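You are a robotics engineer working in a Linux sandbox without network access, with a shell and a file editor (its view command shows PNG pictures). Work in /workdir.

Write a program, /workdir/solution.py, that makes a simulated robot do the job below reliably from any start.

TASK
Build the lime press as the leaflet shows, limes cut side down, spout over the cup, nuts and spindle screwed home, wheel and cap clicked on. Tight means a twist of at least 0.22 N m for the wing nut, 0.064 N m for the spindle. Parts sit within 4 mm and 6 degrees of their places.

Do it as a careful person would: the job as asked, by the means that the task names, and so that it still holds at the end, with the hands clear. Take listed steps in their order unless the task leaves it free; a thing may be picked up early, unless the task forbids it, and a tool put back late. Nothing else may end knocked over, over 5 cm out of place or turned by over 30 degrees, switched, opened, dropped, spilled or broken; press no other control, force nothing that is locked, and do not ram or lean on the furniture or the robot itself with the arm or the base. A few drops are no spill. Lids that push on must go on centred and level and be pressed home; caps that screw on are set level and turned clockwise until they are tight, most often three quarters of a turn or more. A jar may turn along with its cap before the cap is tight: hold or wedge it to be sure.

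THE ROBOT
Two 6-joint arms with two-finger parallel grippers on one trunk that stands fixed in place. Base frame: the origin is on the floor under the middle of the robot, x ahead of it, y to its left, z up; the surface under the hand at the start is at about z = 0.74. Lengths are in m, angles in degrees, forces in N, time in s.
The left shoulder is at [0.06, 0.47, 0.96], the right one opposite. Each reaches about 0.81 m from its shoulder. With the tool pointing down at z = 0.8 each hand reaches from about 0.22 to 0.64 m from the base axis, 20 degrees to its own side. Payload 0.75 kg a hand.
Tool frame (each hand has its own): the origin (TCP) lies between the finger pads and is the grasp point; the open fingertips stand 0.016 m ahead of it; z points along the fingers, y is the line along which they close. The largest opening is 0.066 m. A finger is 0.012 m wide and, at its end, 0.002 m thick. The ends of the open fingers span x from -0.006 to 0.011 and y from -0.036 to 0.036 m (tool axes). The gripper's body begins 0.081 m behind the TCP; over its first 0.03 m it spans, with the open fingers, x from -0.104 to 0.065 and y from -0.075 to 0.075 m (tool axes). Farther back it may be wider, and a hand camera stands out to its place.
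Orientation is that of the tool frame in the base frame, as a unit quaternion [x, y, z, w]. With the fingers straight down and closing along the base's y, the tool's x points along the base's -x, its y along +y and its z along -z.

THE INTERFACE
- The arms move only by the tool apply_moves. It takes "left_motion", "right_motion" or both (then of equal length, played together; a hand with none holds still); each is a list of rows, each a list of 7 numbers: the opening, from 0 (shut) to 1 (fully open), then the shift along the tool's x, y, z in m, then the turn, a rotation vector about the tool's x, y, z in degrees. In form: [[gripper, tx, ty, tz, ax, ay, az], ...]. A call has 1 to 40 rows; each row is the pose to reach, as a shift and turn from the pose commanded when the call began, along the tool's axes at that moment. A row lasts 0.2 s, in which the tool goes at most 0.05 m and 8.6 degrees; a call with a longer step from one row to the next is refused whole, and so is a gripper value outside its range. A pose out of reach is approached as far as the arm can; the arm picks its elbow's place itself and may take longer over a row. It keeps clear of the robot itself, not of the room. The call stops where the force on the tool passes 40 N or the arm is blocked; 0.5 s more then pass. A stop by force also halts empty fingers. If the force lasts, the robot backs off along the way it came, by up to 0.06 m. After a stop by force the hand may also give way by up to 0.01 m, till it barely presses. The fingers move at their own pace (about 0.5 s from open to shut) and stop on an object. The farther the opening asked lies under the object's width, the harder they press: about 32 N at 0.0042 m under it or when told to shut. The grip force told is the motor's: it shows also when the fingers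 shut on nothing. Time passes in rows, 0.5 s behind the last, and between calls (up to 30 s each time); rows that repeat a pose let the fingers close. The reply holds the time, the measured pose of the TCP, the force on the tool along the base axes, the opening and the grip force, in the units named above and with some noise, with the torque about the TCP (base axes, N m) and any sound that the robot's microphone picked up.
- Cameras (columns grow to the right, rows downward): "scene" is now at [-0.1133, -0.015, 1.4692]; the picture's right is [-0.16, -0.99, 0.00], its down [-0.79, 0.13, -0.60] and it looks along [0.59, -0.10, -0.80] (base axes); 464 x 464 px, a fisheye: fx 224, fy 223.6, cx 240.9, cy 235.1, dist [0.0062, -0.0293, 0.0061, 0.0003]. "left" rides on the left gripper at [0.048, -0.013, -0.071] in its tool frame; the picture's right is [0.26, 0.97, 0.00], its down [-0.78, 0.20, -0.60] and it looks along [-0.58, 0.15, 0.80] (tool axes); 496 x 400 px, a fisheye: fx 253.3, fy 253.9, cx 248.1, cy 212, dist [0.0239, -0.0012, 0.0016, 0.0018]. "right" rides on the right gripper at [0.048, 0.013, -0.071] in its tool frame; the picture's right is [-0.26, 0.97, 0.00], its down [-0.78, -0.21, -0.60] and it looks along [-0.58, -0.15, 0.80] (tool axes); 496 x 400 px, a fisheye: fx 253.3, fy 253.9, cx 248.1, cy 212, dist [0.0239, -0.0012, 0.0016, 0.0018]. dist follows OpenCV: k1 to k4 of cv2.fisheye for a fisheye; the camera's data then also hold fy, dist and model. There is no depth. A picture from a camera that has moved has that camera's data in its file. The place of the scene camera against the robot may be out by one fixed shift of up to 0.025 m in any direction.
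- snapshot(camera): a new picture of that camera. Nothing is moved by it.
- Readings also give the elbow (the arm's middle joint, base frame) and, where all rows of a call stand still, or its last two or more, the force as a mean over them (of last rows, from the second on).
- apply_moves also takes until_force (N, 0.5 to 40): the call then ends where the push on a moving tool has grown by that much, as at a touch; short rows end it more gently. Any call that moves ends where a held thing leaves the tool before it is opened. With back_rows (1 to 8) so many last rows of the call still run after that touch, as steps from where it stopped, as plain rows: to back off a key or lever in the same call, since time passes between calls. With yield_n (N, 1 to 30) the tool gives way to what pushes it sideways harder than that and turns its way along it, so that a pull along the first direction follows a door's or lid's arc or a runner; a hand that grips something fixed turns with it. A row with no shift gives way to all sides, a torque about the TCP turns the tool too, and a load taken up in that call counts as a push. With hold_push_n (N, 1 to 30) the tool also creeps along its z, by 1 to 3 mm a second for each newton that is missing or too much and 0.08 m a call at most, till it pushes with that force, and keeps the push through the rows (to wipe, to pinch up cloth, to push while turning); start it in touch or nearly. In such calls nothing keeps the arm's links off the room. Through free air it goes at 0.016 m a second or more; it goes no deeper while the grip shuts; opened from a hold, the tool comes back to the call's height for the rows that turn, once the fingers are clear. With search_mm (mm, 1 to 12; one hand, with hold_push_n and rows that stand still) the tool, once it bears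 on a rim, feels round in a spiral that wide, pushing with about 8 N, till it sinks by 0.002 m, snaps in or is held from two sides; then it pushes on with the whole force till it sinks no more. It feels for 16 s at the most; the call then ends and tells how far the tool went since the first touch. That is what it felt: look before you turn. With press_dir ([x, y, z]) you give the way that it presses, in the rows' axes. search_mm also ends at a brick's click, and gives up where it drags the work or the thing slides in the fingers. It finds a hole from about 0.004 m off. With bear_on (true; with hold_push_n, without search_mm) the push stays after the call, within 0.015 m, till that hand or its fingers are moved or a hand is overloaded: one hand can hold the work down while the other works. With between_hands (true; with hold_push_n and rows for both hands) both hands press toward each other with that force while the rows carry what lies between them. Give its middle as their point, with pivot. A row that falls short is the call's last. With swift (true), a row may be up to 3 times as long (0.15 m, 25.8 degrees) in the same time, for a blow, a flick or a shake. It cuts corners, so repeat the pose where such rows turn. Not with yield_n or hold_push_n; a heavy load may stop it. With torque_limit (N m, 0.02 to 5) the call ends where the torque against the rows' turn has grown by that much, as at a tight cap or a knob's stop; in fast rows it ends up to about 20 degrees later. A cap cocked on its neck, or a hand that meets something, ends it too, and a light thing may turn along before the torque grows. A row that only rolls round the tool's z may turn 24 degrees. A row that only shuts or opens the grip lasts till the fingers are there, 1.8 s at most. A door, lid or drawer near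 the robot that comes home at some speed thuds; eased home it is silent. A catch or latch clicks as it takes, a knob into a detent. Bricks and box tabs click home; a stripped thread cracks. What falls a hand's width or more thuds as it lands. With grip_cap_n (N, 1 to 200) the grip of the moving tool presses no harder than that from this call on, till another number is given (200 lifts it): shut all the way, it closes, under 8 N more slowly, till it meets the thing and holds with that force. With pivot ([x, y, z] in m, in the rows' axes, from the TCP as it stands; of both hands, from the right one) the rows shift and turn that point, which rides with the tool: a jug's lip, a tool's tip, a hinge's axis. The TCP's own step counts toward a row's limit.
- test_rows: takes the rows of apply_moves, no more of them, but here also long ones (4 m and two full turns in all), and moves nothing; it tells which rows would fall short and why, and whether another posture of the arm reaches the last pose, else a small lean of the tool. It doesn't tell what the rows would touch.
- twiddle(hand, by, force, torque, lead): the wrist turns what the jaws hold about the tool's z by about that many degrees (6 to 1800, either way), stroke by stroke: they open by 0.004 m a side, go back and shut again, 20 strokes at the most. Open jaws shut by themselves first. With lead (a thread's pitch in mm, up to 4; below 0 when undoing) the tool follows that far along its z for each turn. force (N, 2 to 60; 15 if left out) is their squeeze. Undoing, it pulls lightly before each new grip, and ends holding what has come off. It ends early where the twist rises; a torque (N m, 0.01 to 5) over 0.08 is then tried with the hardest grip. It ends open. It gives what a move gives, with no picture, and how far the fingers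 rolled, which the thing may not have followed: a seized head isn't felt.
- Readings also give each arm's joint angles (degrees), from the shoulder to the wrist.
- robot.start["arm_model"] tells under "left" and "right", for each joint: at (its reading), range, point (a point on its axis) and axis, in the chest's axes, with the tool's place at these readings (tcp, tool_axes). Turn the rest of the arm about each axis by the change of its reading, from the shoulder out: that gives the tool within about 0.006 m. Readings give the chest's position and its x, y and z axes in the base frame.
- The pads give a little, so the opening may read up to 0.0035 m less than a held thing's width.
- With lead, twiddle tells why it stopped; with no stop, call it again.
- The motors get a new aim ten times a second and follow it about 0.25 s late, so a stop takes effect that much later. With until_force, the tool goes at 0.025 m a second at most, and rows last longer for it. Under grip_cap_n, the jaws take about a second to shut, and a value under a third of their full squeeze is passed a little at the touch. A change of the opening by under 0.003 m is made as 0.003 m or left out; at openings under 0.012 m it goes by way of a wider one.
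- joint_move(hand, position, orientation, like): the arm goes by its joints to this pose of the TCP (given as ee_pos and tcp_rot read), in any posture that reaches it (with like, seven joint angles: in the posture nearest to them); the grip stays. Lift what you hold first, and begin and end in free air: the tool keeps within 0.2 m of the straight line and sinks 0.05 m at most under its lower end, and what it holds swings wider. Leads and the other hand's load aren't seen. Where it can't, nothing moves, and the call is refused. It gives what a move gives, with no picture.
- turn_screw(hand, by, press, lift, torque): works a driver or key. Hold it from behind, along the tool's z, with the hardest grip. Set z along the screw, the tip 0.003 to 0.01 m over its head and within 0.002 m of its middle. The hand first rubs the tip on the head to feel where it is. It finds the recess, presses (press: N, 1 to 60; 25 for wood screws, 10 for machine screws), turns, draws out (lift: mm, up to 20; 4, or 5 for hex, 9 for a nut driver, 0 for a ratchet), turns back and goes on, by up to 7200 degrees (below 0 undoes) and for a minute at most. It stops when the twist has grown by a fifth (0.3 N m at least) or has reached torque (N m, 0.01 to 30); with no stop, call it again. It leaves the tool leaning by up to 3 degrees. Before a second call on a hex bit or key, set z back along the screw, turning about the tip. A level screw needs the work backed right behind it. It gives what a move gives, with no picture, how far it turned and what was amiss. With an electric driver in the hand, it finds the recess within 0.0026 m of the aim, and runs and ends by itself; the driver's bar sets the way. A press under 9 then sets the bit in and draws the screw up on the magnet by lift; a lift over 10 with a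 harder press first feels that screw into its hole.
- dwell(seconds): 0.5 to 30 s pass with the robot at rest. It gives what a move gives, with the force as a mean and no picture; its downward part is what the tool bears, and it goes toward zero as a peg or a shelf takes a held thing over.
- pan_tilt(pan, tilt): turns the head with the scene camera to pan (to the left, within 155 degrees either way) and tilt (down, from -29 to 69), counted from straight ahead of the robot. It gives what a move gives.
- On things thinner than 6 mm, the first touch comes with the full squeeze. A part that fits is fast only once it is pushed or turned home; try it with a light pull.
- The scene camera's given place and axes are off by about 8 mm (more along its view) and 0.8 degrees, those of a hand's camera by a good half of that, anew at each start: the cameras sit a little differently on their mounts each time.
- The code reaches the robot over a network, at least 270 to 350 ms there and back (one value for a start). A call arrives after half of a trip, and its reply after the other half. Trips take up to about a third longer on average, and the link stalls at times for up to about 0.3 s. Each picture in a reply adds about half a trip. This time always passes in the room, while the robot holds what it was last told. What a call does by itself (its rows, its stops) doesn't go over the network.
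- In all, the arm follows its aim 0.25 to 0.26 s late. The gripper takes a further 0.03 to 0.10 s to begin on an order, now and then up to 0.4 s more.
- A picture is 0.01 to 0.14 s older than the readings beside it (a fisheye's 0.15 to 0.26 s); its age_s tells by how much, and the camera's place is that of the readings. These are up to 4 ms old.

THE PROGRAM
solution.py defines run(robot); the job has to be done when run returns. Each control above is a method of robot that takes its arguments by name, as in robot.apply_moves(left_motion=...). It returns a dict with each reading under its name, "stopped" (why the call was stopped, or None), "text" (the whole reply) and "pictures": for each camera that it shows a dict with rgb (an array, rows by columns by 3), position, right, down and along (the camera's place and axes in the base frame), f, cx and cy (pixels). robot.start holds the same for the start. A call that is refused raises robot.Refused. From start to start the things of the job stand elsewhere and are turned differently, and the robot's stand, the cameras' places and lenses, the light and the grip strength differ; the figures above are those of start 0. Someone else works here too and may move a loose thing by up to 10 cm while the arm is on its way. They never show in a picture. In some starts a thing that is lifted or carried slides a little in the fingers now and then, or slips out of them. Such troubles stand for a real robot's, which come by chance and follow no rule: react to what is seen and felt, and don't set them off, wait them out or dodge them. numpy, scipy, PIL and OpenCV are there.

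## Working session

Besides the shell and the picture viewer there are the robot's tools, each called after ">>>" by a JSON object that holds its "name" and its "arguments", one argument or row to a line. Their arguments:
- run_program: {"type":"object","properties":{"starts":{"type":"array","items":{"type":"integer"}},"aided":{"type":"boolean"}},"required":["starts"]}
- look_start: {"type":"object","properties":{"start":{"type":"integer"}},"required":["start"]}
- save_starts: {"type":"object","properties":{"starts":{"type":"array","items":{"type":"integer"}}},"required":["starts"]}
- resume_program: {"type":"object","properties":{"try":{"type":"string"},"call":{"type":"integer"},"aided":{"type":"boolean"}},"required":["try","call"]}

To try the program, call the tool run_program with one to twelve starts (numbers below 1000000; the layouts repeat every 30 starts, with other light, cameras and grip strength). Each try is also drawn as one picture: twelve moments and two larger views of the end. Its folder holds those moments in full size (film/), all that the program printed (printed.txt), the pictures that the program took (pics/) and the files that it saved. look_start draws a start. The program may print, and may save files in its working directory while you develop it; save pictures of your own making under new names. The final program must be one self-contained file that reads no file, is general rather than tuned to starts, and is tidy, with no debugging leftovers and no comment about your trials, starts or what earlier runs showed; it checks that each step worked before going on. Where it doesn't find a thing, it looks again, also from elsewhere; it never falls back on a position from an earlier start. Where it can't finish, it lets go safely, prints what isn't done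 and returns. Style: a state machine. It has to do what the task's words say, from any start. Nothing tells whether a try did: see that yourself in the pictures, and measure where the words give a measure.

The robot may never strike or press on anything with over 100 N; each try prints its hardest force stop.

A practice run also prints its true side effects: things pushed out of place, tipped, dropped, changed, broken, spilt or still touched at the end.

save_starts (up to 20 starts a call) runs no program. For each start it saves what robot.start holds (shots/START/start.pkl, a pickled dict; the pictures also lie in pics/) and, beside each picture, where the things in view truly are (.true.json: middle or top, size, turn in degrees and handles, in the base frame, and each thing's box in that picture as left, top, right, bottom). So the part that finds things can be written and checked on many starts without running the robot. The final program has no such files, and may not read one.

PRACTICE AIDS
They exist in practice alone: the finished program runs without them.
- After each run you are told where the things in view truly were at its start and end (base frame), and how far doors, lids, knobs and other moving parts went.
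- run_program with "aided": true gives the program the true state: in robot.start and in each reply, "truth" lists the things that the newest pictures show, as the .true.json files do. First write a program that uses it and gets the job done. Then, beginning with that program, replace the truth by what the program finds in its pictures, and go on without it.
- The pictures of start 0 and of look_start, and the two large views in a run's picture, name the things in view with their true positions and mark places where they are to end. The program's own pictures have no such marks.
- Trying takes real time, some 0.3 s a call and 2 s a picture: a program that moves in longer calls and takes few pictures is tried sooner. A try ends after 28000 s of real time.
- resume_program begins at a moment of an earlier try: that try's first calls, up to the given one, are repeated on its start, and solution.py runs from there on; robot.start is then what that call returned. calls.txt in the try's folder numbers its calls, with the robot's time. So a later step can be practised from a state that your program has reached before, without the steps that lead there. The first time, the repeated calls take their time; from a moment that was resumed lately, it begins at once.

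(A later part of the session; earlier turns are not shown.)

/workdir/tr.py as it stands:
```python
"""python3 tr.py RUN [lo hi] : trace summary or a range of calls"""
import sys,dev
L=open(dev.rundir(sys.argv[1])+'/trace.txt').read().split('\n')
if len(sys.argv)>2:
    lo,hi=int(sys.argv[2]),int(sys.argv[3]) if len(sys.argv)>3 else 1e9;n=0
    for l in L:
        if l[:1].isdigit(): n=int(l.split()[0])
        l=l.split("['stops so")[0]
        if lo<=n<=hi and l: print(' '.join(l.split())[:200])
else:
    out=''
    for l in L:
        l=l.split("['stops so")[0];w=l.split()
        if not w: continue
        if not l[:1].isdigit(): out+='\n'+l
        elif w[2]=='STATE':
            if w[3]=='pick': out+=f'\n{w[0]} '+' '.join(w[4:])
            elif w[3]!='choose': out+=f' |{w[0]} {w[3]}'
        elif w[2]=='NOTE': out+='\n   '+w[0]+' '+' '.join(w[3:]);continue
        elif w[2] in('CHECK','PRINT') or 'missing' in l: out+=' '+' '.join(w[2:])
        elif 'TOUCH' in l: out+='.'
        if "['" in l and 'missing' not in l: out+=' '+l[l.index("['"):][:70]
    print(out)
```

```bash
cd /workdir && python3 tr.py 031 1105 1262 | grep -v "fit base" | cut -c1-150; cat dev.py; cat fitview.py mont.py
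```

```text
1105 2730s/2331 l 4 [373.1 7.8 785.9] err [-0.7 -2. -4.9] [ 0.7 -0.2 -0.2] F [ 3.7 -6.2 -5.1] op54.5
1105 2730s/2331 STATE insert left wheel seat w56 lean10
1106 2736s/2336 l 19 [ 446.5 166.4 1023.3] err [2.1 7.4 0.6] [-0.4 0.7 -0.6] F [ 9.8 -7.6 2.3] op54.5
1107 2736s/2337 fit HELD wheel [1107] 0.44 [-0.1 0.1 0. ] [-0.5 -0.3 0.1] 0.1s
1107 2736s/2337 fit spindle [1107] 0.51 [-0.5 -0.1 0. ] [ 0. 0. -0.] 0.0s
1108 2739s/2340 l 6 [ 467.8 188.2 1004.5] err [-0.1 2. 6.8] [ 0.1 1.2 -0. ] F [ 1. -1. 3.1] op54.5
1109 2739s/2341 fit HELD wheel [1109] 0.43 [-0.1 0.1 0. ] [-0.5 -0.3 0.1] 0.0s
1109 2739s/2341 fit spindle [1107, 1109] 0.49 [ 0. -0.1 0. ] [-0. 0. 0.] 0.0s
1110 2741s/2343 l 2 [ 468. 188.3 1001. ] err [-0.9 1.9 1.9] [0. 0.5 0. ] F [11.5 -7.3 1.8] op54.5
1111 2743s/2345 l 2 [468. 188.3 998. ] err [-0.4 1.8 0.7] [0. 0.3 0. ] F [10.2 -7.3 2.1] op54.5
1112 2744s/2346 l 1 [468. 188.3 998. ] err [-0.4 1.4 0.5] [0. 0.3 0. ] F [ 9.8 -5.8 2.1] op54.5
1113 2746s/2348 l 1 [468. 188.3 998. ] err [-0.1 1.2 -0.8] [-0. -0.1 0.1] F [10.9 -7.6 1.4] op54.5
1114 2747s/2349 l 1 [468. 188.3 998. ] err [-0.1 0.5 0.3] [-0.1 -0.2 -0. ] F [-1.5 1.1 -1.6] op54.5
1115 2748s/2351 l 1 [468. 188.3 998. ] err [-2. 0.4 0.9] [ 0. 0.3 -0. ] F [-8.5 6.1 -3.4] op54.5
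1116 2750s/2356 l 5 TOUCH [468. 188.3 989.5] err [-3. 0.3 -7.7] [-0.2 -1.1 -0.1] F [ 9.5 -6.2 6.3] op54.5
1117 2752s/2359 l 2 [ 468. 188.3 1004.5] err [-3.1 -0. -9.1] [-0.1 -0.8 0.1] F [-2.8 1.8 -3.8] op54.5
1118 2752s/2360 fit HELD wheel [1118] 0.46 [-0.1 0.1 -0. ] [-0.5 -0.2 0.1] 0.1s
1118 2752s/2360 fit spindle [1107, 1118] 0.53 [-0. 0.2 0. ] [ 0. 0. -0.] 0.1s
1119 2756s/2363 l 7 [ 468. 188.4 1000.9] err [-0.5 -1. 3.7] [-0.2 0.1 0.1] F [ 2.2 -0.4 7.9] op54.5
1120 2757s/2366 l 1 [468. 188.4 997.9] err [-0.2 0.5 0.2] [0.1 0. 0. ] F [ 9.5 -6.3 0.4] op54.5
1121 2758s/2367 l 1 [468. 188.4 997.9] err [ 0.2 0.7 -0.1] [-0.1 0. 0. ] F [10.2 -6.3 1.6] op54.5
1122 2760s/2368 l 1 [468. 188.4 997.9] err [ 0.2 -0.3 -0.8] [-0.1 -0. 0.1] F [11.8 -6.7 1.8] op54.5
1123 2762s/2372 l 5 TOUCH [468. 188.4 989.4] err [-0.9 0.3 -0.9] [ 0. -0.5 -0.1] F [ 0.5 -0.1 8.1] op54.1
1124 2764s/2376 l 5 TOUCH [468.1 188.4 967.9] err [ -5.7 0.5 -18.7] [-0.2 -2.4 -0.2] F [-2.3 1.1 28.7] op53.2
1124 2764s/2376 STATE click left wheel seat w56 lean10
1125 2768s/2383 l 12 TOUCH [470.3 187.3 984.3] err [-0.5 -0.2 -3.8] [ 0.1 -0.1 -0.3] F [-9.4 6.2 -8.5] op53.2
1126 2770s/2386 l 3 TOUCH [470.3 187.3 981.3] err [-1. 0.2 -6.6] [ 0. -0.6 -0.4] F [-1.1 1.8 14.6] op53.2
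1127 2771s/2390 l 3 TOUCH [470.3 187.3 978.3] err [-1.7 0.2 -9.3] [-0. -1. -0.4] F [-4.3 3.2 19.5] op53.2
1128 2773s/2393 l 3 TOUCH [470.3 187.3 975.3] err [ -2.3 0.2 -12.2] [-0. -1.2 -0.4] F [-6. 4.1 22.5] op53.2
1129 2775s/2397 l 3 TOUCH [470.3 187.3 972.3] err [ -3. 0.1 -14.9] [-0. -1.6 -0.4] F [-5.5 3. 24.6] op53.2
1130 2776s/2400 l 3 TOUCH [470.3 187.3 969.3] err [ -3.8 0.2 -17.1] [-0.1 -1.8 -0.4] F [-13.4 9.1 22.2] op53.2
1131 2778s/2403 l 3 TOUCH [470.3 187.3 966.3] err [ -4.4 0.1 -20. ] [-0.1 -1.8 -0.3] F [-10.2 6.7 26.7] op53.2
1132 2780s/2406 l 3 TOUCH [470.3 187.3 963.3] err [ -5.4 0.2 -22.6] [-0.1 -2. -0.3] F [-9.3 6.1 29.2] op53.2
1133 2781s/2410 l 3 TOUCH [470.3 187.3 960.3] err [ -6.5 0.1 -22.9] [-0.1 -2.4 -0.2] F [-8.8 5.5 26.2] op53.4
1134 2783s/2413 l 3 TOUCH [470.3 187.3 957.3] err [ -7.7 0.2 -20.3] [-0. -2.3 -0.1] F [-6.6 3. 24.6] op53.0
1135 2785s/2417 l 3 TOUCH [470.3 187.3 954.3] err [-4.3 -0.2 -3.7] [ 0.1 -0.7 0.1] F [ 2.3 -1.1 12.3] op48.1
1136 2787s/2420 l 3 TOUCH [470.3 187.3 951.3] err [-4.9 -0.1 -6.4] [ 0.1 -1.1 0.1] F [ 3.3 -2.6 16.3] op48.1
1138 2788s/2425 fit HELD wheel [1138] 0.16 [-4. 0.1 -1.4] [ 4.8 16.3 -0.8] 0.1s
1139 2790s/2428 l open 62.8 -> 63.1 sq0 moved [-0.1 -0. -0.3]
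1140 2792s/2429 l 4 [472.5 184.9 994. ] err [-2.4 0.7 -4.4] [-0.6 -0.4 0.1] F [ 0.6 -0.2 -4.6] op63.1
1140 2792s/2429 STATE press left wheel seat w56 lean10
1141 2792s/2430 fit wheel [1141] 0.20 [-0.4 -1.6 -0.4] [-0. 0. 0.] 0.1s
1142 2794s/2431 l open 13.0 -> 13.1 sq0 moved [-0.3 0.2 -1. ]
1143 2797s/2432 l 7 [473.7 181.8 986.7] err [-0.4 1.4 1.7] [-0.5 0. -0.3] F [-10.2 7. -4.1] op13.1
1144 2799s/2435 l 5 [473.7 181.8 975.7] err [-0.7 0.4 -7.3] [-0.2 -0.7 -0. ] F [ 9.7 -5.8 10.4] op13.1
1145 2801s/2437 l 1 [473.7 181.8 975.7] err [-0.6 0.3 -7.3] [-0.2 -0.8 0. ] F [ 8.4 -5.1 9.5] op13.1
1146 2802s/2441 l 3 TOUCH [474.4 181.7 980. ] err [ 0.2 -0.1 -3.1] [-0.3 -0.5 0.1] F [10.8 -6.9 3.7] op13.1
1147 2804s/2444 l 3 TOUCH [474.4 181.7 977. ] err [ 0.1 -0. -6.1] [-0.3 -0.9 0.1] F [ 8.2 -5.9 8.6] op13.1
1148 2806s/2448 l 3 TOUCH [474.4 181.7 974. ] err [-0. -0. -9.1] [-0.5 -1.1 0.1] F [-6.4 3.8 9.1] op13.1
1149 2808s/2452 l 3 TOUCH [474.4 181.7 971. ] err [ -0.2 0.2 -12. ] [-0.6 -1.3 0.1] F [-0.2 0. 21.8] op13.1
1150 2809s/2455 l 3 TOUCH [474.4 181.7 968. ] err [ -0.7 0.2 -15. ] [-0.6 -1.6 0.1] F [-1.7 1.8 25.4] op13.1
1151 2811s/2458 l 3 TOUCH [474.4 181.7 965. ] err [ -0.5 0.3 -18. ] [-0.6 -2. 0.1] F [ 0.6 0.9 28.2] op13.1
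1152 2813s/2462 l 3 TOUCH [474.4 181.7 962. ] err [ -0.8 0.3 -21. ] [-0.6 -2.2 0.1] F [-5.2 3.3 27.5] op13.1
1153 2814s/2465 l 3 TOUCH [474.4 181.7 959. ] err [ -1.1 0.2 -24.1] [-0.7 -2.5 0.1] F [-4.8 3. 32.3] op13.1
1154 2816s/2468 l 3 TOUCH [474.4 181.7 956. ] err [ -1.1 0.3 -26.9] [-0.7 -2.6 0.1] F [-3.5 2.4 35.1] op13.1
1156 2819s/2473 l 2 [ 474.8 181.2 1008.5] err [-0.5 -0.4 -4. ] [-0. -0.2 -0.1] F [ 1.2 -1.7 -3.6] op13.1
1156 2819s/2473 STATE check left wheel seat w56 lean10
1157 2821s/2474 l open 66.0 -> 65.9 sq0 moved [-0.3 0.2 -0.7]
1159 2824s/2477 l 5 [ 455.4 158. 1018.2] err [ 1.4 -1.6 1.4] [0.1 0.2 0.2] F [11.6 -8.4 2.7] op65.9
1160 2824s/2478 fit wheel [1158, 1160] 0.46 [-0.4 0.9 -2.5] [ 0.1 -0.4 -0. ] 0.2s
1160 2824s/2478 CHECK wheel [0.3 0.9 2.6] [-0.1 -0.4 0. ] False
1160 2824s/2478 STATE choose
1160 2824s/2478 STATE pick left wheel seat w56 lean10
1161 2828s/2480 l 3 [ 447.3 167. 1009. ] err [2.5 0. 3.3] [0.4 0.3 0. ] F [-3.5 3.6 -1.2] op65.9
1162 2828s/2481 fit wheel [1162] 0.46 [-0.2 -0.2 -0.4] [-0. -0. 0.] 0.1s
1163 2831s/2482 l 3 [466.8 189.6 994. ] err [ 1.5 -0.2 3.3] [ 0.1 0.3 -0.2] F [ 0.2 -0.8 3.4] op65.9
1164 2831s/2483 fit wheel [1162, 1164] 0.46 [0. 0.3 0.2] [-0. -0. 0.] 0.2s
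1165 2833s/2484 l 1 [466.9 189.9 990.2] err [0.8 0.4 1.8] [0.1 0.2 0.2] F [ 9.6 -6.2 1.8] op65.9
1166 2835s/2485 l 4 [466.9 189.9 975.9] err [0.3 1.2 1.4] [-0.4 0.2 0.3] F [ 1.8 -0.2 3.5] op65.9
1167 2836s/2486 l 2 TOUCH [466.9 189.9 971.9] err [-0.6 -0.5 -1.2] [ 0.1 0. -0.1] F [ 5.9 -3.9 0.8] op65.9
1168 2838s/2487 l open 0.0 -> 53.4 sq33 moved [ 0.1 -0.1 0.1]
1169 2840s/2490 l 4 [ 466.8 189.2 1003.2] err [-2.7 1.3 -3.7] [ 0. -0.5 0. ] F [ 0. -0.6 -5.2] op53.2
1169 2840s/2490 STATE insert left wheel seat w56 lean10
1170 2842s/2492 l 5 [ 446.8 166.2 1024.8] err [ 0.5 -0.2 -2.5] [ 0.1 0.1 -0. ] F [10.4 -6.7 1.8] op53.2
1171 2842s/2494 fit HELD wheel [1171] 0.45 [ 0. 0.1 -0.4] [ 0.6 -0.2 -0.1] 0.1s
1171 2842s/2494 fit spindle [1171] 0.54 [ 0.5 -0.1 -0. ] [-0. -0. 0.] 0.0s
1172 2846s/2496 l 7 [ 468.4 187.9 1005.7] err [0. 0.9 2.2] [-0.2 0.1 0.1] F [ 2. -0.7 3.1] op53.2
1173 2846s/2497 fit HELD wheel [1173] 0.43 [ 0. 0.1 -0.3] [ 0.4 -0.3 -0.1] 0.1s
1173 2846s/2497 fit spindle [1171, 1173] 0.52 [ 0.1 -0. 0. ] [-0. -0. 0.] 0.0s
1174 2848s/2499 l 1 [ 468.5 187.9 1002.1] err [-0.8 -0.7 1.5] [0.3 0. 0. ] F [ 1.4 -0.1 2.7] op53.2
1175 2849s/2500 l 2 [468.5 187.9 999.1] err [-1. 1.6 -1.3] [-0.4 -0.3 -0.4] F [10.6 -6.9 1.7] op53.2
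1176 2851s/2501 l 2 [468.5 187.9 999.1] err [ 1. -1. 0.5] [ 0.3 0.3 -0.1] F [ 3. -2. 6.8] op53.2
1177 2852s/2503 l 1 [468.5 187.9 999.1] err [-0.9 -0.4 -0.4] [-0.2 -0.2 0.3] F [-1.8 1.3 -1.7] op53.2
1178 2854s/2505 l 1 [468.5 187.9 999.1] err [-0.1 -1.3 0.6] [0.1 0. 0. ] F [ 6.3 -4.3 2.1] op53.2
1179 2855s/2507 l 1 [468.5 187.9 999.1] err [ 0.8 -0.2 -0.1] [0.1 0.2 0. ] F [ 6.1 -4.2 -0.5] op53.2
1180 2857s/2511 l 5 TOUCH [468.5 187.9 990.6] err [1.6 0.6 1.1] [0. 0.3 0.1] F [-1.7 0.7 5.5] op53.2
1181 2860s/2516 l 5 TOUCH [468.6 187.9 969.1] err [ 0.6 0.7 -3.4] [-0. -0. 0.1] F [-2. 0.6 13.2] op53.2
1181 2860s/2516 STATE click left wheel seat w56 lean10
1182 2861s/2519 l 1 TOUCH [468.1 189.2 969.3] err [ 0.1 -0.1 -3.3] [-0.1 -0.3 0. ] F [ 9.5 -6.1 0.5] op53.2
1183 2863s/2522 l 3 TOUCH [468.1 189.2 966.3] err [-0.6 0.2 -6. ] [-0.2 -0.6 0.1] F [-5.3 2.7 10.9] op53.2
1184 2864s/2525 l 3 TOUCH [468.1 189.2 963.3] err [-1.3 0.3 -8.8] [-0.2 -0.7 0.1] F [-5.8 3.3 16. ] op53.2
1185 2866s/2529 l 3 TOUCH [468.1 189.2 960.3] err [ -1.8 0.3 -11.7] [-0.2 -0.9 0.1] F [-3.8 3.4 20.2] op53.0
1186 2868s/2533 l 3 TOUCH [468.1 189.2 957.3] err [ -2.5 0.4 -14.6] [-0.3 -1.3 -0.1] F [-4.1 3.9 22.6] op53.0
1187 2869s/2536 l 3 TOUCH [468.1 189.2 954.3] err [ -2.9 0.5 -17.4] [-0.3 -1.4 -0. ] F [-6.3 4.5 26. ] op53.0
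1188 2871s/2539 l 3 TOUCH [468.1 189.2 951.3] err [ -3.9 0.6 -20.1] [-0.3 -1.7 -0.2] F [-7.1 4.3 27.3] op53.0
1189 2873s/2542 l 3 TOUCH [468.1 189.2 948.3] err [ -4.5 0.5 -22.5] [-0.3 -2. -0.2] F [-7.9 6. 31.2] op53.0
1191 2874s/2546 fit HELD wheel [1191] 0.43 [ 0.7 0. -2. ] [ 0.8 2.1 -0.1] 0.1s
1192 2876s/2549 l open 62.8 -> 63.1 sq0 moved [-2.8 0.3 -2.6]
1193 2879s/2550 l 4 [ 469.8 187.5 1009.6] err [-2.8 -0.2 -5.1] [-0.2 -0.6 -0.2] F [ 1.2 -1. -3.7] op63.1
1193 2879s/2550 STATE press left wheel seat w56 lean10
1194 2879s/2551 fit wheel [1194] 0.47 [0.1 0.1 0.1] [-0. -0.4 0. ] 0.1s
1195 2881s/2552 l open 13.0 -> 13.1 sq0 moved [-0.1 0.2 -1.1]
1196 2884s/2553 l 9 [468.6 188.4 998.5] err [-0.6 0.1 -0.4] [-0.3 -0.4 -0.2] F [-9.1 6.7 -4. ] op13.1
1197 2886s/2555 l 6 [468.6 188.4 987.5] err [ 0. -0.7 2.2] [-0.1 0.2 -0.1] F [ 1.7 -2.5 3.5] op13.1
1198 2888s/2558 l 3 TOUCH [468.1 187.9 982.3] err [-0.2 -0.1 -0.8] [-0. -0.1 0. ] F [ 4.6 -3.1 11.1] op13.1
1199 2890s/2562 l 3 TOUCH [468.1 187.9 979.3] err [-0.2 -0.1 -3.7] [-0. -0.6 -0. ] F [ 4.6 -4. 14.2] op13.1
1200 2891s/2566 l 3 TOUCH [468.1 187.9 976.3] err [-0.2 -0.1 -6.7] [-0.1 -0.8 0. ] F [ 2.7 -1.7 16.4] op13.1
1201 2893s/2570 l 3 TOUCH [468.1 187.9 973.3] err [-0.3 -0. -9.6] [-0.1 -1.1 0. ] F [ 1.4 0.1 18.7] op13.1
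1202 2895s/2574 l 3 TOUCH [468.1 187.9 970.3] err [ -0.2 -0.1 -12.7] [-0.1 -1.3 0. ] F [-0.6 1.3 20.3] op13.1
1203 2896s/2578 l 3 TOUCH [468.1 187.9 967.3] err [ -0.2 0.1 -15.7] [-0.1 -1.6 0. ] F [-7.2 5.3 22.1] op13.1
1204 2898s/2581 l 3 TOUCH [468.1 187.9 964.3] err [ -0.2 0.2 -18.6] [-0.1 -1.6 0. ] F [-1.8 1.4 26.7] op13.1
1205 2900s/2585 l 3 TOUCH [468.1 187.9 961.3] err [ -0.3 0.3 -21.5] [-0.1 -1.7 0. ] F [-1.9 2.1 30.6] op13.1
1206 2902s/2589 l 3 TOUCH [468.1 187.9 958.3] err [ -0.3 0.2 -24.6] [-0.2 -2. -0. ] F [-2.5 2.8 34.2] op13.1
1208 2905s/2593 l 2 [ 467.9 187.8 1008.3] err [-1.6 1.3 -3.8] [-0.1 -0.4 -0.1] F [ 4.3 -2.9 -3.8] op13.1
1208 2905s/2593 STATE check left wheel seat w56 lean10
1209 2906s/2594 l open 66.0 -> 65.5 sq0 moved [ 0.3 -0.5 -1.3]
1211 2910s/2597 l 5 [ 450.1 164.6 1018.4] err [ 1.3 0.2 -0.5] [ 0. -0. 0.2] F [ 9.6 -7.7 3.2] op65.5
1212 2910s/2598 fit wheel [1210, 1212] 0.46 [-0.2 1. -2.5] [ 0. -0.7 -0. ] 0.1s
1212 2910s/2598 CHECK wheel [0.2 1. 2.5] [ 0. -0.7 0. ] True
1212 2910s/2598 STATE choose
1212 2910s/2599 STATE pick right cap stage w18 lean0
1213 2916s/2601 l 14 [ 300. 400. 1030.] err [-3.9 1.9 -3.2] [-0.1 -0.7 0.1] F [ 6.6 -2.4 3.6] op65.5
1214 2920s/2603 r 14 [ 297.1 -396.8 799.3] err [ 2.4 2.9 -1.3] [ 0.1 0.2 -0.2] F [ 1.5 -1.1 3.6] op65.9
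1215 2920s/2604 fit cap [1215] 0.48 [ 0.8 -0.1 -0.4] [ 0. -0. 0.] 0.1s
1216 2923s/2606 r 5 [ 304.2 -426.1 784.3] err [2.1 1.6 1. ] [-0.1 -0.2 -0.2] F [0.3 1. 4. ] op31.9
1217 2923s/2607 fit cap [1215, 1217] 0.51 [ 0. -0.1 -0.2] [-0. 0. 0.] 0.1s
1218 2925s/2608 r 1 [ 304.2 -426.1 780.9] err [2.4 0.3 1.4] [-0.1 0.4 0.2] F [-5.3 -1.3 2.8] op31.9
1219 2927s/2609 r 4 [ 304.2 -426.1 765.1] err [ 0.1 -0.4 -0.5] [ 0.1 -0.1 -0.3] F [-2.5 -1.1 3.7] op31.9
1220 2929s/2610 r 3 TOUCH [ 304.2 -426.1 761.1] err [-1.7 0.3 -0.9] [-0.1 -0.5 0.2] F [-1.4 0.1 4.2] op31.9
1221 2931s/2611 r open 0.0 -> 16.7 sq33 moved [ 0. -0.2 0.2]
1222 2932s/2612 r 4 [ 305.8 -425.6 786.7] err [ 0.2 0.7 -1.6] [-0.2 -0.1 0.3] F [ 0.3 -0.5 -6.5] op16.7
1222 2932s/2612 STATE put_down right cap stage w18 lean0
1223 2939s/2619 r 26 [276.5 8.8 785.9] err [-4. -1.2 -4.2] [ 0.3 -0.3 -0.2] F [1.1 1.6 2.6] op16.7
1224 2939s/2620 fit HELD cap [1224] 0.52 [ 0.3 0.3 -0.3] [-0.1 0.3 0. ] 0.1s
1225 2942s/2622 r 5 [276.8 8.9 766.6] err [-2.4 -0.7 -2.8] [-0.1 -0.5 0.2] F [0.7 1.1 2.1] op16.7
1226 2945s/2624 r 6 TOUCH [276.8 8.9 759.1] err [-0.6 -0.8 -0.7] [-0.1 0. -0.3] F [-0.8 -1.4 2.8] op16.7
1227 2946s/2625 r open 24.6 -> 24.9 sq0 moved [ 0.2 -0.2 1.2]
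1228 2948s/2626 r 4 [277.9 8.8 798.7] err [-0.4 -3. 1.3] [-0. 0.3 0.1] F [-0.1 0.7 -4.3] op24.9
1229 2948s/2627 fit cap [1229] 0.51 [-0.4 -0.5 0. ] [ 0.2 -0.1 -0. ] 0.0s
1229 2948s/2627 STATE choose
1229 2948s/2627 STATE pick left cap seat w18 lean0
1230 2957s/2631 r 28 [ 300. -400. 1030.] err [-0.5 -1.8 0.4] [-0. -0.5 0.4] F [4.5 2. 2.4] op24.9
1231 2964s/2634 l 27 [302.2 16.8 798.8] err [ 3.1 -6.5 -3. ] [ 0.8 -0. 0.2] F [ 2. -1.5 2.7] op65.5
1232 2964s/2635 fit cap [1232] 0.46 [ 0.8 0.3 -0.8] [-0. 0. -0.] 0.1s
1233 2967s/2637 l 4 [276.2 2.7 783.8] err [ 4. -5.1 -1.2] [ 0.7 -0. 0.2] F [ 0.6 -1.4 3. ] op31.5
1234 2967s/2638 fit cap [1232, 1234] 0.48 [ 0.1 -0.2 -0.1] [ 0. 0. -0.] 0.1s
1235 2969s/2639 l 2 [275.9 2.7 780.7] err [ 3.5 -3.9 -2.1] [ 0.4 -0. 0.2] F [-4.6 7.7 1.9] op31.5
1236 2970s/2639 l 2 [275.9 2.7 780.7] err [ 2.5 -2.2 -1.3] [ 0.4 0. -0.1] F [-4.4 8.9 1.7] op31.5
1237 2973s/2640 l 5 [275.9 2.7 764.9] err [ 1.3 -1.6 1.2] [ 0.2 -0.1 -0. ] F [-3.7 7.4 3.7] op31.5
1238 2974s/2641 l 1 [275.9 2.7 764.9] err [ 0.9 -1.2 1.5] [0.1 0.2 0. ] F [-4.2 11.1 1.4] op31.5
1239 2975s/2641 l 1 [275.9 2.7 764.9] err [-0.9 -1. -3.2] [ 0. -0.3 0.2] F [-0.1 -0.8 -5.4] op31.5
1240 2976s/2642 l 1 [275.9 2.7 764.9] err [-0.9 -0.7 0.9] [ 0. -0.2 -0.2] F [-2.2 5.3 3.1] op31.5
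1241 2978s/2643 l 2 TOUCH [275.9 2.7 760.9] err [ 3.7 -0.6 3.2] [0. 0.3 0.1] F [ 0.5 -1.2 2.4] op31.5
1242 2980s/2644 l open 0.0 -> 16.3 sq33 moved [ 0.1 -0.1 0.3]
1243 2982s/2646 l 4 [273.4 5.7 782.3] err [ 1.4 -0.9 -2.1] [0.2 0.1 0. ] F [-0.8 0. -5.1] op16.3
1243 2982s/2646 STATE insert left cap seat w18 lean0
1244 2987s/2652 l 21 [ 445.5 167.1 1021.6] err [-0.4 8.1 2.4] [-0.9 0.6 -0.8] F [10. -7.7 2.8] op15.8
1245 2987s/2653 fit HELD cap [1245] 0.55 [-0.1 -0. -0.1] [0.2 0.9 0. ] 0.1s
1245 2987s/2653 fit spindle [1245] 0.21 [-0.2 -0.7 0. ] [-0. 0. -0.] 0.0s
1246 2991s/2656 l 6 [ 466.4 189.1 1002.4] err [0.4 3.2 1. ] [-0.3 0.6 -0.5] F [12.3 -7.1 2.7] op15.8
1247 2991s/2658 fit HELD cap [1247] 0.51 [ 0. -0.1 -0.4] [0.2 0.3 0. ] 0.1s
1247 2991s/2658 fit spindle [1245, 1247] 0.23 [0.2 0.7 0. ] [ 0. -0. -0.] 0.1s
1248 2993s/2660 l 2 [466.8 189.5 998.6] err [ 0.2 1.9 -1.6] [-0.2 -0.1 -0.2] F [ 2.7 -1.7 0.5] op15.8
1249 2995s/2662 l 3 [466.8 189.5 995.6] err [-1.3 1.8 1.9] [-0.2 0.2 -0.2] F [ 3.2 -2.9 12.2] op15.8
1250 2996s/2665 l 1 [466.8 189.5 995.6] err [-1.7 1.8 1.9] [-0.2 0.1 -0.2] F [ 3.9 -3.9 11.7] op15.8
1251 2998s/2667 l 1 [466.8 189.5 995.6] err [-1.8 1.8 2. ] [-0.2 0. -0.2] F [ 4.2 -1.5 10.6] op15.8
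1252 2999s/2670 l 1 [466.8 189.5 995.6] err [-1.8 1.7 2. ] [-0.2 0. -0.2] F [ 3.4 -2.5 10.8] op15.8
1253 3000s/2673 l 1 [466.8 189.5 995.6] err [-1.8 1.6 2. ] [-0.2 0. -0.2] F [ 4.3 -1.7 11. ] op15.8
1254 3002s/2678 l 5 TOUCH [466.8 189.5 987.1] err [-2.9 1.9 -5.7] [-0.3 -0.9 -0.2] F [ 7.5 -3.5 20.1] op15.8
1255 3004s/2681 l 2 [ 466.8 189.5 1002.1] err [-2.5 1.6 -0.4] [-0.1 0.1 -0.2] F [-9.9 6.2 -3.7] op15.8
1256 3004s/2683 fit HELD cap [1256] 0.55 [-0.2 -0. -0.7] [0.5 6.8 0. ] 0.1s
1256 3004s/2683 fit spindle [1245, 1256] 0.23 [-0.2 -0.5 0.1] [-0. -0. -0.] 0.1s
1257 3007s/2685 l 3 [466. 189.5 998.1] err [-0.4 1.2 0.4] [-0.2 0.3 -0.1] F [10.9 -7.7 2.5] op15.8
1258 3009s/2686 l 2 [466. 189.5 995.1] err [-0.4 0.9 -0.1] [-0.2 0.3 0. ] F [10.3 -7.4 2.5] op15.8
1259 3010s/2687 l 1 [466. 189.5 995.1] err [ 0.3 -0.5 0.3] [ 0.1 -0.4 -0.1] F [11.1 -6.5 2.4] op15.8
1260 3012s/2689 l 1 [466. 189.5 995.1] err [-1. 1.2 1.5] [-0.3 0.1 0.2] F [-8.8 5.8 -1.7] op15.8
1261 3013s/2692 l 2 [466. 189.5 995.1] err [ 0.8 -0.7 -0.5] [ 0.2 0.1 -0.1] F [ 8.7 -5.6 0.2] op15.8
1262 3014s/2693 l 1 [466. 189.5 995.1] err [-1.1 0.6 1.6] [-0.1 0. -0.1] F [-8.5 6. 0. ] op15.8
"""exploration helpers"""
import numpy as np, pickle, time
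from scipy.spatial.transform import Rotation as Rot
np.set_printoptions(precision=4,suppress=True,linewidth=170)
SH={'left':np.array([0.06,0.47,0.96]),'right':np.array([0.06,-0.47,0.96])}
LO=np.radians([-175,-104,2,-175,-105,-175]);HI=np.radians([175,70,178,175,126,175])
def rz(a): c,s=np.cos(a),np.sin(a);return np.array([[c,-s,0],[s,c,0],[0,0,1.]])
def ry(a): c,s=np.cos(a),np.sin(a);return np.array([[c,0,s],[0,1.,0],[-s,0,c]])
def rx(a): c,s=np.cos(a),np.sin(a);return np.array([[1.,0,0],[0,c,-s],[0,s,c]])
def sgn(h): return np.array([-1,1,1,-1,1,-1.]) if h=='left' else np.ones(6)
def chain(h,q):
    R=rz(q[0]);p=SH[h].copy();P=[p];A=[np.array([0,0,1.])]
    P.append(p);A.append(R[:,1]);R=R@ry(q[1])
    p=p+R@[0.05955,0,0.3];P.append(p);A.append(R[:,1]);R=R@ry(q[2])
    p=p+R@[0,0,0.3];P.append(p);A.append(R[:,2]);R=R@rz(q[3])
    P.append(p);A.append(R[:,1]);R=R@ry(q[4])
    P.append(p);A.append(R[:,2]);R=R@rz(q[5])
    return np.array(P),np.array(A),p+R@[0,0,0.1997],R
def fk(h,q): return chain(h,q)[2:]
def ik(h,p,R,near=None):
    w=p-R[:,2]*0.1997-SH[h];q0=np.arctan2(w[1],w[0]);r=np.hypot(w[0],w[1]);L=np.hypot(0.05955,0.3);b=np.arctan2(0.05955,0.3)
    c=(r*r+w[2]**2-L*L-0.09)/(2*L*0.3)
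    if abs(c)>1: return None
    e=np.arccos(c);q1=np.arctan2(r,w[2])-np.arctan2(0.3*np.sin(e),L+0.3*np.cos(e))-b;q2=e+b
    M=(rz(q0)@ry(q1+q2)).T@R
    out=[]
    for s in (1,-1):
        q4=s*np.arccos(np.clip(M[2,2],-1,1));q3=np.arctan2(s*M[1,2],s*M[0,2]);q5=np.arctan2(s*M[2,1],-s*M[2,0])
        q=np.array([q0,q1,q2,q3,q4,q5])
        if (q>=LO).all() and (q<=HI).all(): out.append(q)
    if not out: return None
    ref=np.zeros(6) if near is None else near
    return min(out,key=lambda q:np.abs(q-ref)[3:].sum()+(0 if near is not None else 3*abs(q[3])))
def qread(h,r): return np.radians(np.delete(r[h+'_joint angles'],2))*sgn(h)
def pread(h,r): return np.array(r[h+'_ee_pos']),Rot.from_quat(r[h+'_tcp_rot']).as_matrix()
DOWN=np.diag([-1.,1,-1])
def Rd(yaw=0,pitch=0,roll=0): return rz(np.radians(yaw))@ry(-np.radians(pitch))@rx(np.radians(roll))@DOWN
def rv(R): return Rot.from_matrix(R).as_rotvec(degrees=True)
class Log:
    def __init__(s,robot): s.r=robot;s.start=robot.start;s.Refused=robot.Refused;s.f=open('log.pkl','wb');s.n=0;s.put('start',{},robot.start)
    def put(s,name,kw,r):
        r=dict(r);r['pictures']={c:{k:v for k,v in p.items() if k!='rgb'} for c,p in r.get('pictures',{}).items()}
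        pickle.dump((s.n,name,kw,r),s.f);s.f.flush()
    def __getattr__(s,name):
        def f(**kw):
            s.n+=1
            r=getattr(s.r,name)(**kw);s.put(name,kw,r);return r
        return f
def readlog(d):
    out=[];f=open(d+'/log.pkl','rb')
    while True:
        try: out.append(pickle.load(f))
        except EOFError: return out
class Arm:
    def __init__(s,robot,h):
        s.robot=robot;s.h=h;s.r=robot.start;s.p,s.R=pread(h,s.r);s.g=1.0
    def jm(s,p,R,like=None):
        kw={}
        q=ik(s.h,np.array(p),R)
        if q is not None: kw['like']=[float(x) for x in np.insert(np.degrees(q*sgn(s.h)),2,0)]
        s.r=s.robot.joint_move(hand=s.h,position=[float(x) for x in p],orientation=[float(x) for x in Rot.from_matrix(R).as_quat()],**kw)
        s.p,s.R=np.array(p,float),R;return s.r
    def rows(s,poses,**kw):
        rows=[[float(x) for x in (s.g,*(s.R.T@(p-s.p)),*rv(s.R.T@R))] for p,R in poses]
        s.r=s.robot.apply_moves(**{s.h+'_motion':rows},**kw);s.p,s.R=poses[-1]
        if s.r['stopped']: print('STOP',s.r['stopped'])
        return s.r
    def go(s,p=None,R=None,g=None,step=0.035,hold=1,**kw):
        p=s.p if p is None else np.array(p,float);R=s.R if R is None else R
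        if g is not None: s.g=g
        w=Rot.from_matrix(s.R.T@R).as_rotvec();n=int(max(1,np.ceil(np.linalg.norm(p-s.p)/step),np.ceil(np.degrees(np.linalg.norm(w))/8)))
        return s.rows([(s.p+(p-s.p)*t,s.R@Rot.from_rotvec(w*t).as_matrix()) for t in [(i+1)/n for i in range(n)]+[1]*hold],**kw)
    def snap(s): return s.robot.snapshot(camera=s.h)['pictures'][s.h]
    def err(s):
        p,R=pread(s.h,s.r);return (p-s.p)*1000,rv(R@s.R.T)
CAMP={'left':np.array([0.048,-0.013,-0.071]),'right':np.array([0.048,0.013,-0.071])}
def look(h,tgt,dist,R,ray=None):
    ray=np.array([-0.35,0.1*(1 if h=='left' else -1),0.93]) if ray is None else np.array(ray);ray=ray/np.linalg.norm(ray)
    return np.array(tgt)-R@(ray*dist+CAMP[h])
def hit(c,uv,z):
    uv=np.atleast_2d(uv).astype(float);x=(uv[:,0]-c['cx'])/c['f'];y=(uv[:,1]-c['cy'])/c['fy'];d=np.hypot(x,y)+1e-12;th=d.copy();k=c['dist']
    for _ in range(6): t2=th*th;th=d/(1+t2*(k[0]+t2*(k[1]+t2*(k[2]+t2*k[3]))))
    v=np.stack([np.sin(th)*x/d,np.sin(th)*y/d,np.cos(th)],-1)@np.array([c['right'],c['down'],c['along']])
    if z is None: return v
    return np.array(c['position'])+v*((z-c['position'][2])/v[:,2:3])
def rundir(k):
    import glob
    return sorted(glob.glob(f'/workdir/runs/{k}*'))[0]
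def snaps(k):
    """list of dict(n, cam, file, c, r=last readings)"""
    import glob
    d=rundir(k);fs=sorted([f for f in glob.glob(d+'/pics/*.png') if not f.split('/')[-1].startswith('000_')],key=lambda f:int(f.split('/')[-1].split('_')[0]))
    L=readlog(d);out=[];last=None;i=len(fs)-sum(l[1]=='snapshot' for l in L)
    for n,name,kw,r in L:
        if 'clock' in r: last=r
        if name=='snapshot':
            cam=kw['camera'];assert cam in fs[i]
            out.append(dict(n=n,cam=cam,file=fs[i],c=r['pictures'][cam],r=last));i+=1
    return out
CLASSES={}
def klass(n): return CLASSES[n]
"""python3 fitview.py RUN n1,n2,.. [name] [width_m] : pictures with fitted overlay (fit whose last view is n)"""
import sys,pickle,cv2,numpy as np,off,press as P
from dev import rundir,snaps
def fits(run):
    f=open(rundir(run)+'/fits.pkl','rb');out=[]
    while True:
        try: out.append(pickle.load(f))
        except EOFError: return out
class A: pass
def view(run,rec,S=None):
    n,frame,tool,op,side,mount=rec;S=S or {s['n']:s for s in snaps(run)};s=S[n]
    pic=dict(s['c']);pic['rgb']=cv2.imread(s['file'])[...,::-1];v=P.View(pic);v.frame=frame;v.tool=tool;v.opening=op;a=A();a.mount=mount;a.side=side;v.arm=a;v.n=n;return v
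if __name__=='__main__':
    import os;os.system('rm -f /workdir/tmp/a.png')
    run=sys.argv[1];F=fits(run);ims=[];name=sys.argv[3] if len(sys.argv)>3 else None;w=float(sys.argv[4]) if len(sys.argv)>4 else None
    plain=len(sys.argv)>5
    for n in map(int,sys.argv[2].split(',')):
        n=min({v[0] for f in F for v in f['views']},key=lambda k:abs(k-n))
        fs=[f for f in F if n in [v[0] for v in f['views']]];fs=[f for f in fs if f['views'][-1][0]==n] or fs
        last={}
        for f in fs: last[f['name'],f['held']]=f
        v=view(run,next(r for r in fs[0]['views'] if r[0]==n));items=[(P.KINDS[f['name']],f['frame']) for f in last.values()]
        c=[P.carry(f['frame'],P.KINDS[f['name']].middle) for f in last.values() if f['name']==name]
        ims.append(off.overlay(v,items,c[0] if c else None,w,size=500))
        if plain: ims.append(off.overlay(v,[],c[0] if c else None,w,size=500))
    off.tile(ims,3 if not plain else 4)
import sys,glob,cv2,numpy as np
from dev import snaps
def mont(items,out,cols=3,s=1.25,box=None):
    ims=[]
    for lab,f in items:
        im=cv2.imread(f) if isinstance(f,str) else f
        if isinstance(f,str) and 'scene' not in f and '/pics/' in f: im=im[::-1,::-1]
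        if box: im=im[box[1]:box[3],box[0]:box[2]]
        im=cv2.resize(im,None,fx=s,fy=s,interpolation=cv2.INTER_CUBIC)
        cv2.putText(im,str(lab),(5,20),0,0.6,(0,0,255),2);ims.append(im)
    H=max(i.shape[0] for i in ims);W=max(i.shape[1] for i in ims)
    ims=[np.pad(i,((0,H-i.shape[0]),(0,W-i.shape[1]),(0,0))) for i in ims]
    cols=min(cols,len(ims))
    while len(ims)%cols: ims.append(ims[0]*0)
    cv2.imwrite(out,np.vstack([np.hstack(ims[i:i+cols]) for i in range(0,len(ims),cols)]))
if __name__=='__main__':
    # run ids cols scale [box]
    a=sys.argv;S=snaps(a[1]);it=[]
    for n in a[2].split(','):
        lo,hi=(int(n.split('-')[0]),int(n.split('-')[-1]))
        it+=[(s['n'],s['file']) for s in S if lo<=s['n']<=hi]
    mont(it,'tmp/a.png',int(a[3]),float(a[4]),box=tuple(map(int,a[5].split(','))) if len(a)>5 else None)
```

```bash
cd /workdir && cat src/55_grasps.py src/16_parts.py
```

```text
# ---------------------------------------------------------------- grasps and seats

PAD_MIDDLE, FINGER_END = 3.2, 16
SLIGHT = (0, -10, 10, -20, 20, -30, 30, -40, 40, 50)
SIDEWAYS = tuple(sign * lean for lean in (50, 70, 90, 110, 130, 140) for sign in (-1, 1))
ALL_ROUND = (0, -15, 15, -30, 30, -40, 40, -60, 60, *SIDEWAYS)


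@dataclass(eq=False)
class Grasp:
    """The tool's pose in a part's frame, the width between the pads, the cost of using the grasp at all and the
    cost of seating the part with it."""
    tool: np.ndarray
    width: float
    cost: float
    seating: float


def pinches(at, width, depth, leans, seating=30, yaws=(0,), cost=0.0, roll=0, pad=PAD_MIDDLE):
    """Grasps about a point of a part (mm), the fingertips a depth beyond it; the part can be seated with those
    that lean no more than the given angle."""
    return [Grasp(pose(axes=turn(Z, yaw * DEG))
                  @ pose(np.array(at) * MM, turn(Y, roll * DEG) @ turn(Z, np.sign(roll) * np.pi / 2)
                         @ pointing_down(0, lean * DEG))
                  @ pose(np.array([-pad, 0, depth - FINGER_END]) * MM),
                  width * MM, cost, (lean / 25) ** 2 if abs(lean) <= seating else np.inf)
            for lean in leans for yaw in yaws]


def wall_pinches(radius, height, width, depth, yaws):
    return [grasp for side in (1, -1) for grasp in pinches(
        (0, side * radius, height), width, depth, SLIGHT, yaws=[yaw - side * 90 for yaw in yaws])]


def end_pinches(height, depth, leans, over_axis=0.0):
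    """Grasps of a lying part by its two end faces."""
    flip = pose((PAD_MIDDLE * MM, 0, 0), turn(Z, np.pi)) @ pose((-PAD_MIDDLE * MM, 0, 0))
    grasps = pinches((over_axis, 0, height / 2), height, depth, leans, -1, cost=1 + over_axis / 2, roll=90)
    return grasps + [Grasp(grasp.tool @ flip, grasp.width, grasp.cost, np.inf) for grasp in grasps]


def skew_pinches(at, width, depth, skew):
    """Grasps of a lying part that are turned to either side of square."""
    return [Grasp(pose(np.array(at) * [1, side, 1] * MM, turn(X, side * skew * DEG)) @ grasp.tool, width * MM, 3, np.inf)
            for side in (1, -1) for grasp in pinches((0, 0, 0), width, depth, (40, 55, 125, 140, -40, -55, -125, -140))]


GRASPS = {
    "cup": pinches((0, 0, 32), 50.5, 6, ALL_ROUND),
    "strainer": pinches((0, 0, 18), 55, 5.5, SLIGHT),
    "pan": wall_pinches(74.5, 22, 2.7, 8, range(40, 321, 20)),
    "ring": wall_pinches(57.5, 41, 3.5, 10, [0]),
    "sieve": pinches((0, 0, 16), 11, 8, SLIGHT),
    "lime": pinches((0, 0, 7), 44, 3, (0, -12, 12, -25, 25, -38, 38, 50)),
    "plate": pinches((0, 0, 27), 23, 9, SLIGHT),
    "sleeve": (pinches((0, 0, 39), 17.8, 8, SLIGHT, 10) + pinches((0, 0, 36), 17.8, 4, ALL_ROUND[5:], -1)
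               + pinches((0, 0, 14), 17.8, 4, SIDEWAYS, -1) + end_pinches(50, 6, (0, -20, 20, -40, 40, -50, 50))),
    "crossbar": pinches((0, 0, 9), 30, 6, SLIGHT, 10, [90]),
    "washer": pinches((0, 0, 1.5), 21.2, 1.5, SLIGHT[:7], 10),
    "nut": (pinches((0, 0, 6.5), 16.9, 4.5, SLIGHT[:7], 0, [90], pad=1) + pinches((0, 0, 16), 39, 4, ALL_ROUND, -1)
            + skew_pinches((0, 0.85, 12.5), 38, 5.5, 20) + end_pinches(11.3, 5, (0, -20, 20))
            + end_pinches(11.3, 3, (-35, 35, -50, 50), 5.5)),
    "spindle": (pinches((0, 0, 55), 28, 4, [0], pad=1) + pinches((0, 0, 53.5), 28, 10, ALL_ROUND[3:], 50)
                + pinches((0, 0, 76), 9.2, 5, SIDEWAYS, -1, cost=1.5)
                + pinches((0, 0, 30), 13.8, 5, SIDEWAYS, -1, cost=1) + pinches((0, 0, 12), 13.8, 4, SIDEWAYS, -1, cost=2)),
    "wheel": pinches((0, 0, 8), 55.8, 5, SLIGHT, 10),
    "cap": pinches((0, 0, 9), 17.6, 5, ALL_ROUND, 10),
}


def is_free(grasp, kind):
    """Whether nothing of a part but the place that is gripped comes against the fingers."""
    x, y, z = carry(inverse(grasp.tool), kind.points).T / MM
    back = FINGER_END - z
    beside = (back > 0) & (x > -1.3 - 0.38 * back) & (x < 9 + 0.27 * back) & (np.abs(y) < grasp.width / MM / 2 + 25)
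    return (np.abs(y) - 0.1 * back)[beside].max() < grasp.width / MM / 2 + 1.2


GRASPS = {name: [grasp for grasp in grasps if is_free(grasp, KINDS[name])] for name, grasps in GRASPS.items()}
GRASPS["spout"] = pinches((92, 0, 19), 27.4, 5, SLIGHT, yaws=(0, 180))


def symmetries(name):
    """The turns of a part's frame that leave the part as it is."""
    count = {"base": 1, "pan": 1, "spout": 1, "crossbar": 2, "nut": 2}.get(name, 24)
    return pose(axes=turn(Z, np.arange(count) * 2 * np.pi / count))


@dataclass(eq=False)
class Seat:
    """Where a part belongs (mm, in the base's frame), how far above that it begins to go in, its play there, how
    far above its place it is let go, and the part that it goes into, if that isn't the base."""
    name: str
    place: tuple
    entry: float
    play: float
    release: float = 0
    guide: str = None

    def on(self, base):
        return base.frame @ pose(np.array(self.place) * MM)

    def offset(self, thing, base):
        """Where a thing is, in mm from its place."""
        return (inverse(self.on(base)) @ thing.frame)[:3, 3] / MM


@dataclass
class Thread:
    """The pitch of a threaded part, the twist that it is tightened to, the turn of a stroke, the most strokes that it
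    can take, and how wide the fingers open to go back."""
    pitch: float
    tight: float
    sweep: float
    strokes: int
    opening: float


THREADS = {"nut": Thread(1.25 * MM, 0.22, 180 * DEG, 22, 50 * MM),
           "spindle": Thread(4 * MM, 0.11, 280 * DEG, 12, 42 * MM)}
PUSH_FITS = {"wheel": 30, "cap": 19}
POSTS = (-POST_SPAN, POST_SPAN)
SEATS = [Seat("cup", (CUP_AHEAD, 0, 15), 4, 1.5), Seat("strainer", (CUP_AHEAD, 0, 44), 11, 2, guide="cup"),
         Seat("pan", (0, 0, 66), 6, 1.2), Seat("ring", (0, 0, 76), 7, 1.6, guide="pan"),
         Seat("sieve", (0, 0, 76), 50, 1.8, guide="ring"),
         *[Seat("lime", turn(Z, yaw * DEG) @ (30, 0, 80), 8, 2, 2, "ring") for yaw in (0, 120, 240)],
         Seat("plate", (0, 0, 105.6), 20.4, 1.8, guide="ring"),
         *[Seat("sleeve", (0, y, 112), 83, 0.8) for y in POSTS], Seat("crossbar", (0, 0, 162), 33, 0.9),
         *[Seat("washer", (0, y, 178), 17, 0.8, 2) for y in POSTS],
         *[Seat("nut", (0, y, 181), 14, 0.8, 10) for y in POSTS],
         Seat("spindle", (0, 0, 148.3), 33.7, 1.2, 28, "crossbar"),
         Seat("wheel", (0, 0, 209.8), 26.5, 0.8, guide="spindle"), Seat("cap", (0, 0, 231), 6, 0.8, guide="spindle")]


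# ---------------------------------------------------------------- the parts, in mm, each as it stands when built in

POST_SPAN, CUP_AHEAD = 93.8, 111.5
WING = [(8.0, 1.5), (17.9, 8.2), (19.6, 16.9), (15.7, 23.0), (11.1, 21.0), (8.0, 12.0)]
FLAT = np.array([[0, 0, 1.0], [1, 0, 0], [0, 1, 0]])

BASE_OUTLINE = [(-65.6, -112.4), (35, -112.4), (149.6, -39.4), (149.6, 39.4), (35, 112.4), (-65.6, 112.4)]
DOME = [(22.4 * abs(np.cos(a)) ** 0.92, 25.6 * np.sin(a) ** 0.92) for a in np.linspace(0, np.pi / 2, 12)]
SPOUT = [block((75, 103), ys, zs) for ys, zs in (((-13.7, 13.7), (7, 10)), ((-13.7, -11.6), (10, 23)),
                                                 ((11.6, 13.7), (10, 23)))]
STUDS = [lathe([(2.4, 10), (2.4, 15.5), (0, 15.5)], turn(Z, yaw * DEG) @ (63.3, 0, 0)) for yaw in range(30, 360, 60)]


class Kind(Shape):
    """A kind of thing: its colour, the height of its plainest outline, the sweep of turns in which it looks
    different when upright, and the other ways it may lie, each as a tilt and a spin about its axis."""

    def __init__(self, colour, level, sweep, *lofts, rests=(), spacing=2.5):
        super().__init__(*lofts, spacing=spacing * MM)
        self.colour, self.level, self.sweep, self.small = colour, level * MM, sweep * DEG, self.radius < 0.05
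        self.rests = [turn(Y, tilt * DEG) @ turn(Z, spin * DEG) for tilt, spin in ((0, 0), *rests)]

    def resting(self, axes, place, support=TABLE):
        """The frame with these axes that lies on a level support, its middle over a place."""
        middle = axes @ self.middle
        return pose((*(place[:2] - middle[:2]), support - (self.corners @ axes[2]).min()), axes)


KINDS = {
    "base": Kind("green", 16, 360, slab(rounded(BASE_OUTLINE, 25), 5, 12.3),
                 lathe([(0, 15), (46.8, 15), (46.8, 72), (41, 72), (41, 66), (0, 66)]),
                 tube(24.5, 29, 15, 19, (CUP_AHEAD, 0, 0)), block((0, 5), (0, 5), (0, 5)),
                 *[lathe([(0, 15), (8.65, 15), (8.65, 112), (3.75, 112), (3.75, 195), (0, 195)], (0, y, 0))
                   for y in (-POST_SPAN, POST_SPAN)], spacing=3),
    "leaflet": Kind("paper", 8, 70, slab([(0, 0), (195, 0), (135, 265), (1, 4)], -210, 210, turn(X, np.pi / 2)),
                    spacing=5),
    "rack": Kind("wood", 8, 360, block((-55, 55), (-140, 140), (0, 8)), tube(7.5, 15.5, 8, 40, (24, 110, 0)),
                 *[lathe([(0, 8), (3.2, 8), (3.2, 22), (0, 22)], (25, y, 0)) for y in (0, 50)],
                 *[block((-46, -6), (y - 4, y + 4), (8, 16)) for y in (-18, -60)], spacing=3),
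    "board": Kind("white", 8, 180, block((-38, 38), (-95, 95), (0, 8)), spacing=3),
    "pan": Kind("steel", 28, 0, lathe([(0, 0), (40, 0), (40, 7), (75.8, 7), (75.8, 9.8), (0, 9.8)]),
                open_tube(73.1, 75.8, 9.8, 28, 9.1), *SPOUT, *STUDS, spacing=3),
    "ring": Kind("steel", 50, 0, tube(55.8, 59.2, 0, 50), spacing=3),
    "plate": Kind("green", 4, 0, lathe([(0, 0), (53.6, 0), (53.6, 5.5), (15.7, 5.8), (11.8, 12), (11.3, 39), (0, 39)])),
    "sieve": Kind("brass", 4, 0, lathe([(0, 0), (53.8, 0), (53.8, 3.5), (5.5, 3.5), (5.5, 24), (0, 24)])),
    "crossbar": Kind("green", 16, 180, block((-15, 15), (-110, 110), (0, 16)), tube(7.6, 14.1, 16, 19.7),
                     *[tube(4.69, 4.7, 16, 16.01, (0, y, 0)) for y in (-POST_SPAN, POST_SPAN)]),
    "lime": Kind("lime", 8, 0, lathe([(0, 0), *DOME]), spacing=2),
    "wheel": Kind("black", 16, 0, tube(20.9, 27.9, 1, 14.5), tube(5.4, 11, 0, 16), spacing=2),
    "strainer": Kind("black", 28, 0, lathe([(15, 0), (16, 0), (21, 11), (27.5, 11), (27.5, 23), (26, 23),
                                            (26, 12.3), (20.2, 12.3), (15, 0)]), spacing=2),
    "cup": Kind("steel", 40, 0, lathe([(0, 0), (22.8, 0), (25.8, 40), (24.8, 40), (21.8, 1.5), (0, 1.5)]), spacing=2),
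    "cap": Kind("red", 16, 0, lathe([(5.2, 0), (8.8, 0), (8.8, 13.3), (5, 17.8), (0, 17.8)]), spacing=1),
    "sleeve": Kind("brass", 50, 0, tube(4.4, 8.9, 0, 50), rests=[(90, 0)], spacing=1.5),
    "washer": Kind("steel", 16, 0, tube(4.4, 10.6, 0, 3), spacing=1),
    "spindle": Kind("steel", 16, 0, lathe([(0, 0), (3.6, 0), (6.9, 3.7), (6.9, 46), (14, 46), (14, 61), (4.6, 61),
                                           (4.6, 88), (0, 88)]), rests=[(85, 0)], spacing=1.5),
    "nut": Kind("steel", 16, 180, tube(4.3, 8.45, 0, 11.3), slab(WING, -1.7, 1.7, FLAT),
                slab(WING, -1.7, 1.7, turn(Z, np.pi) @ FLAT), rests=[(90, 0)], spacing=1),
}
COUNTS = {"lime": 3, "sleeve": 2, "washer": 2, "nut": 2}
FIXTURES = ("leaflet", "rack", "board")


@dataclass(eq=False)
class Thing:
    name: str
    frame: np.ndarray
    score: float = 0.0
    seat: object = None

    @property
    def kind(self):
        return KINDS[self.name]

    @property
    def middle(self):
        return carry(self.frame, self.kind.middle)

    @property
    def points(self):
        return carry(self.frame, self.kind.points)
```

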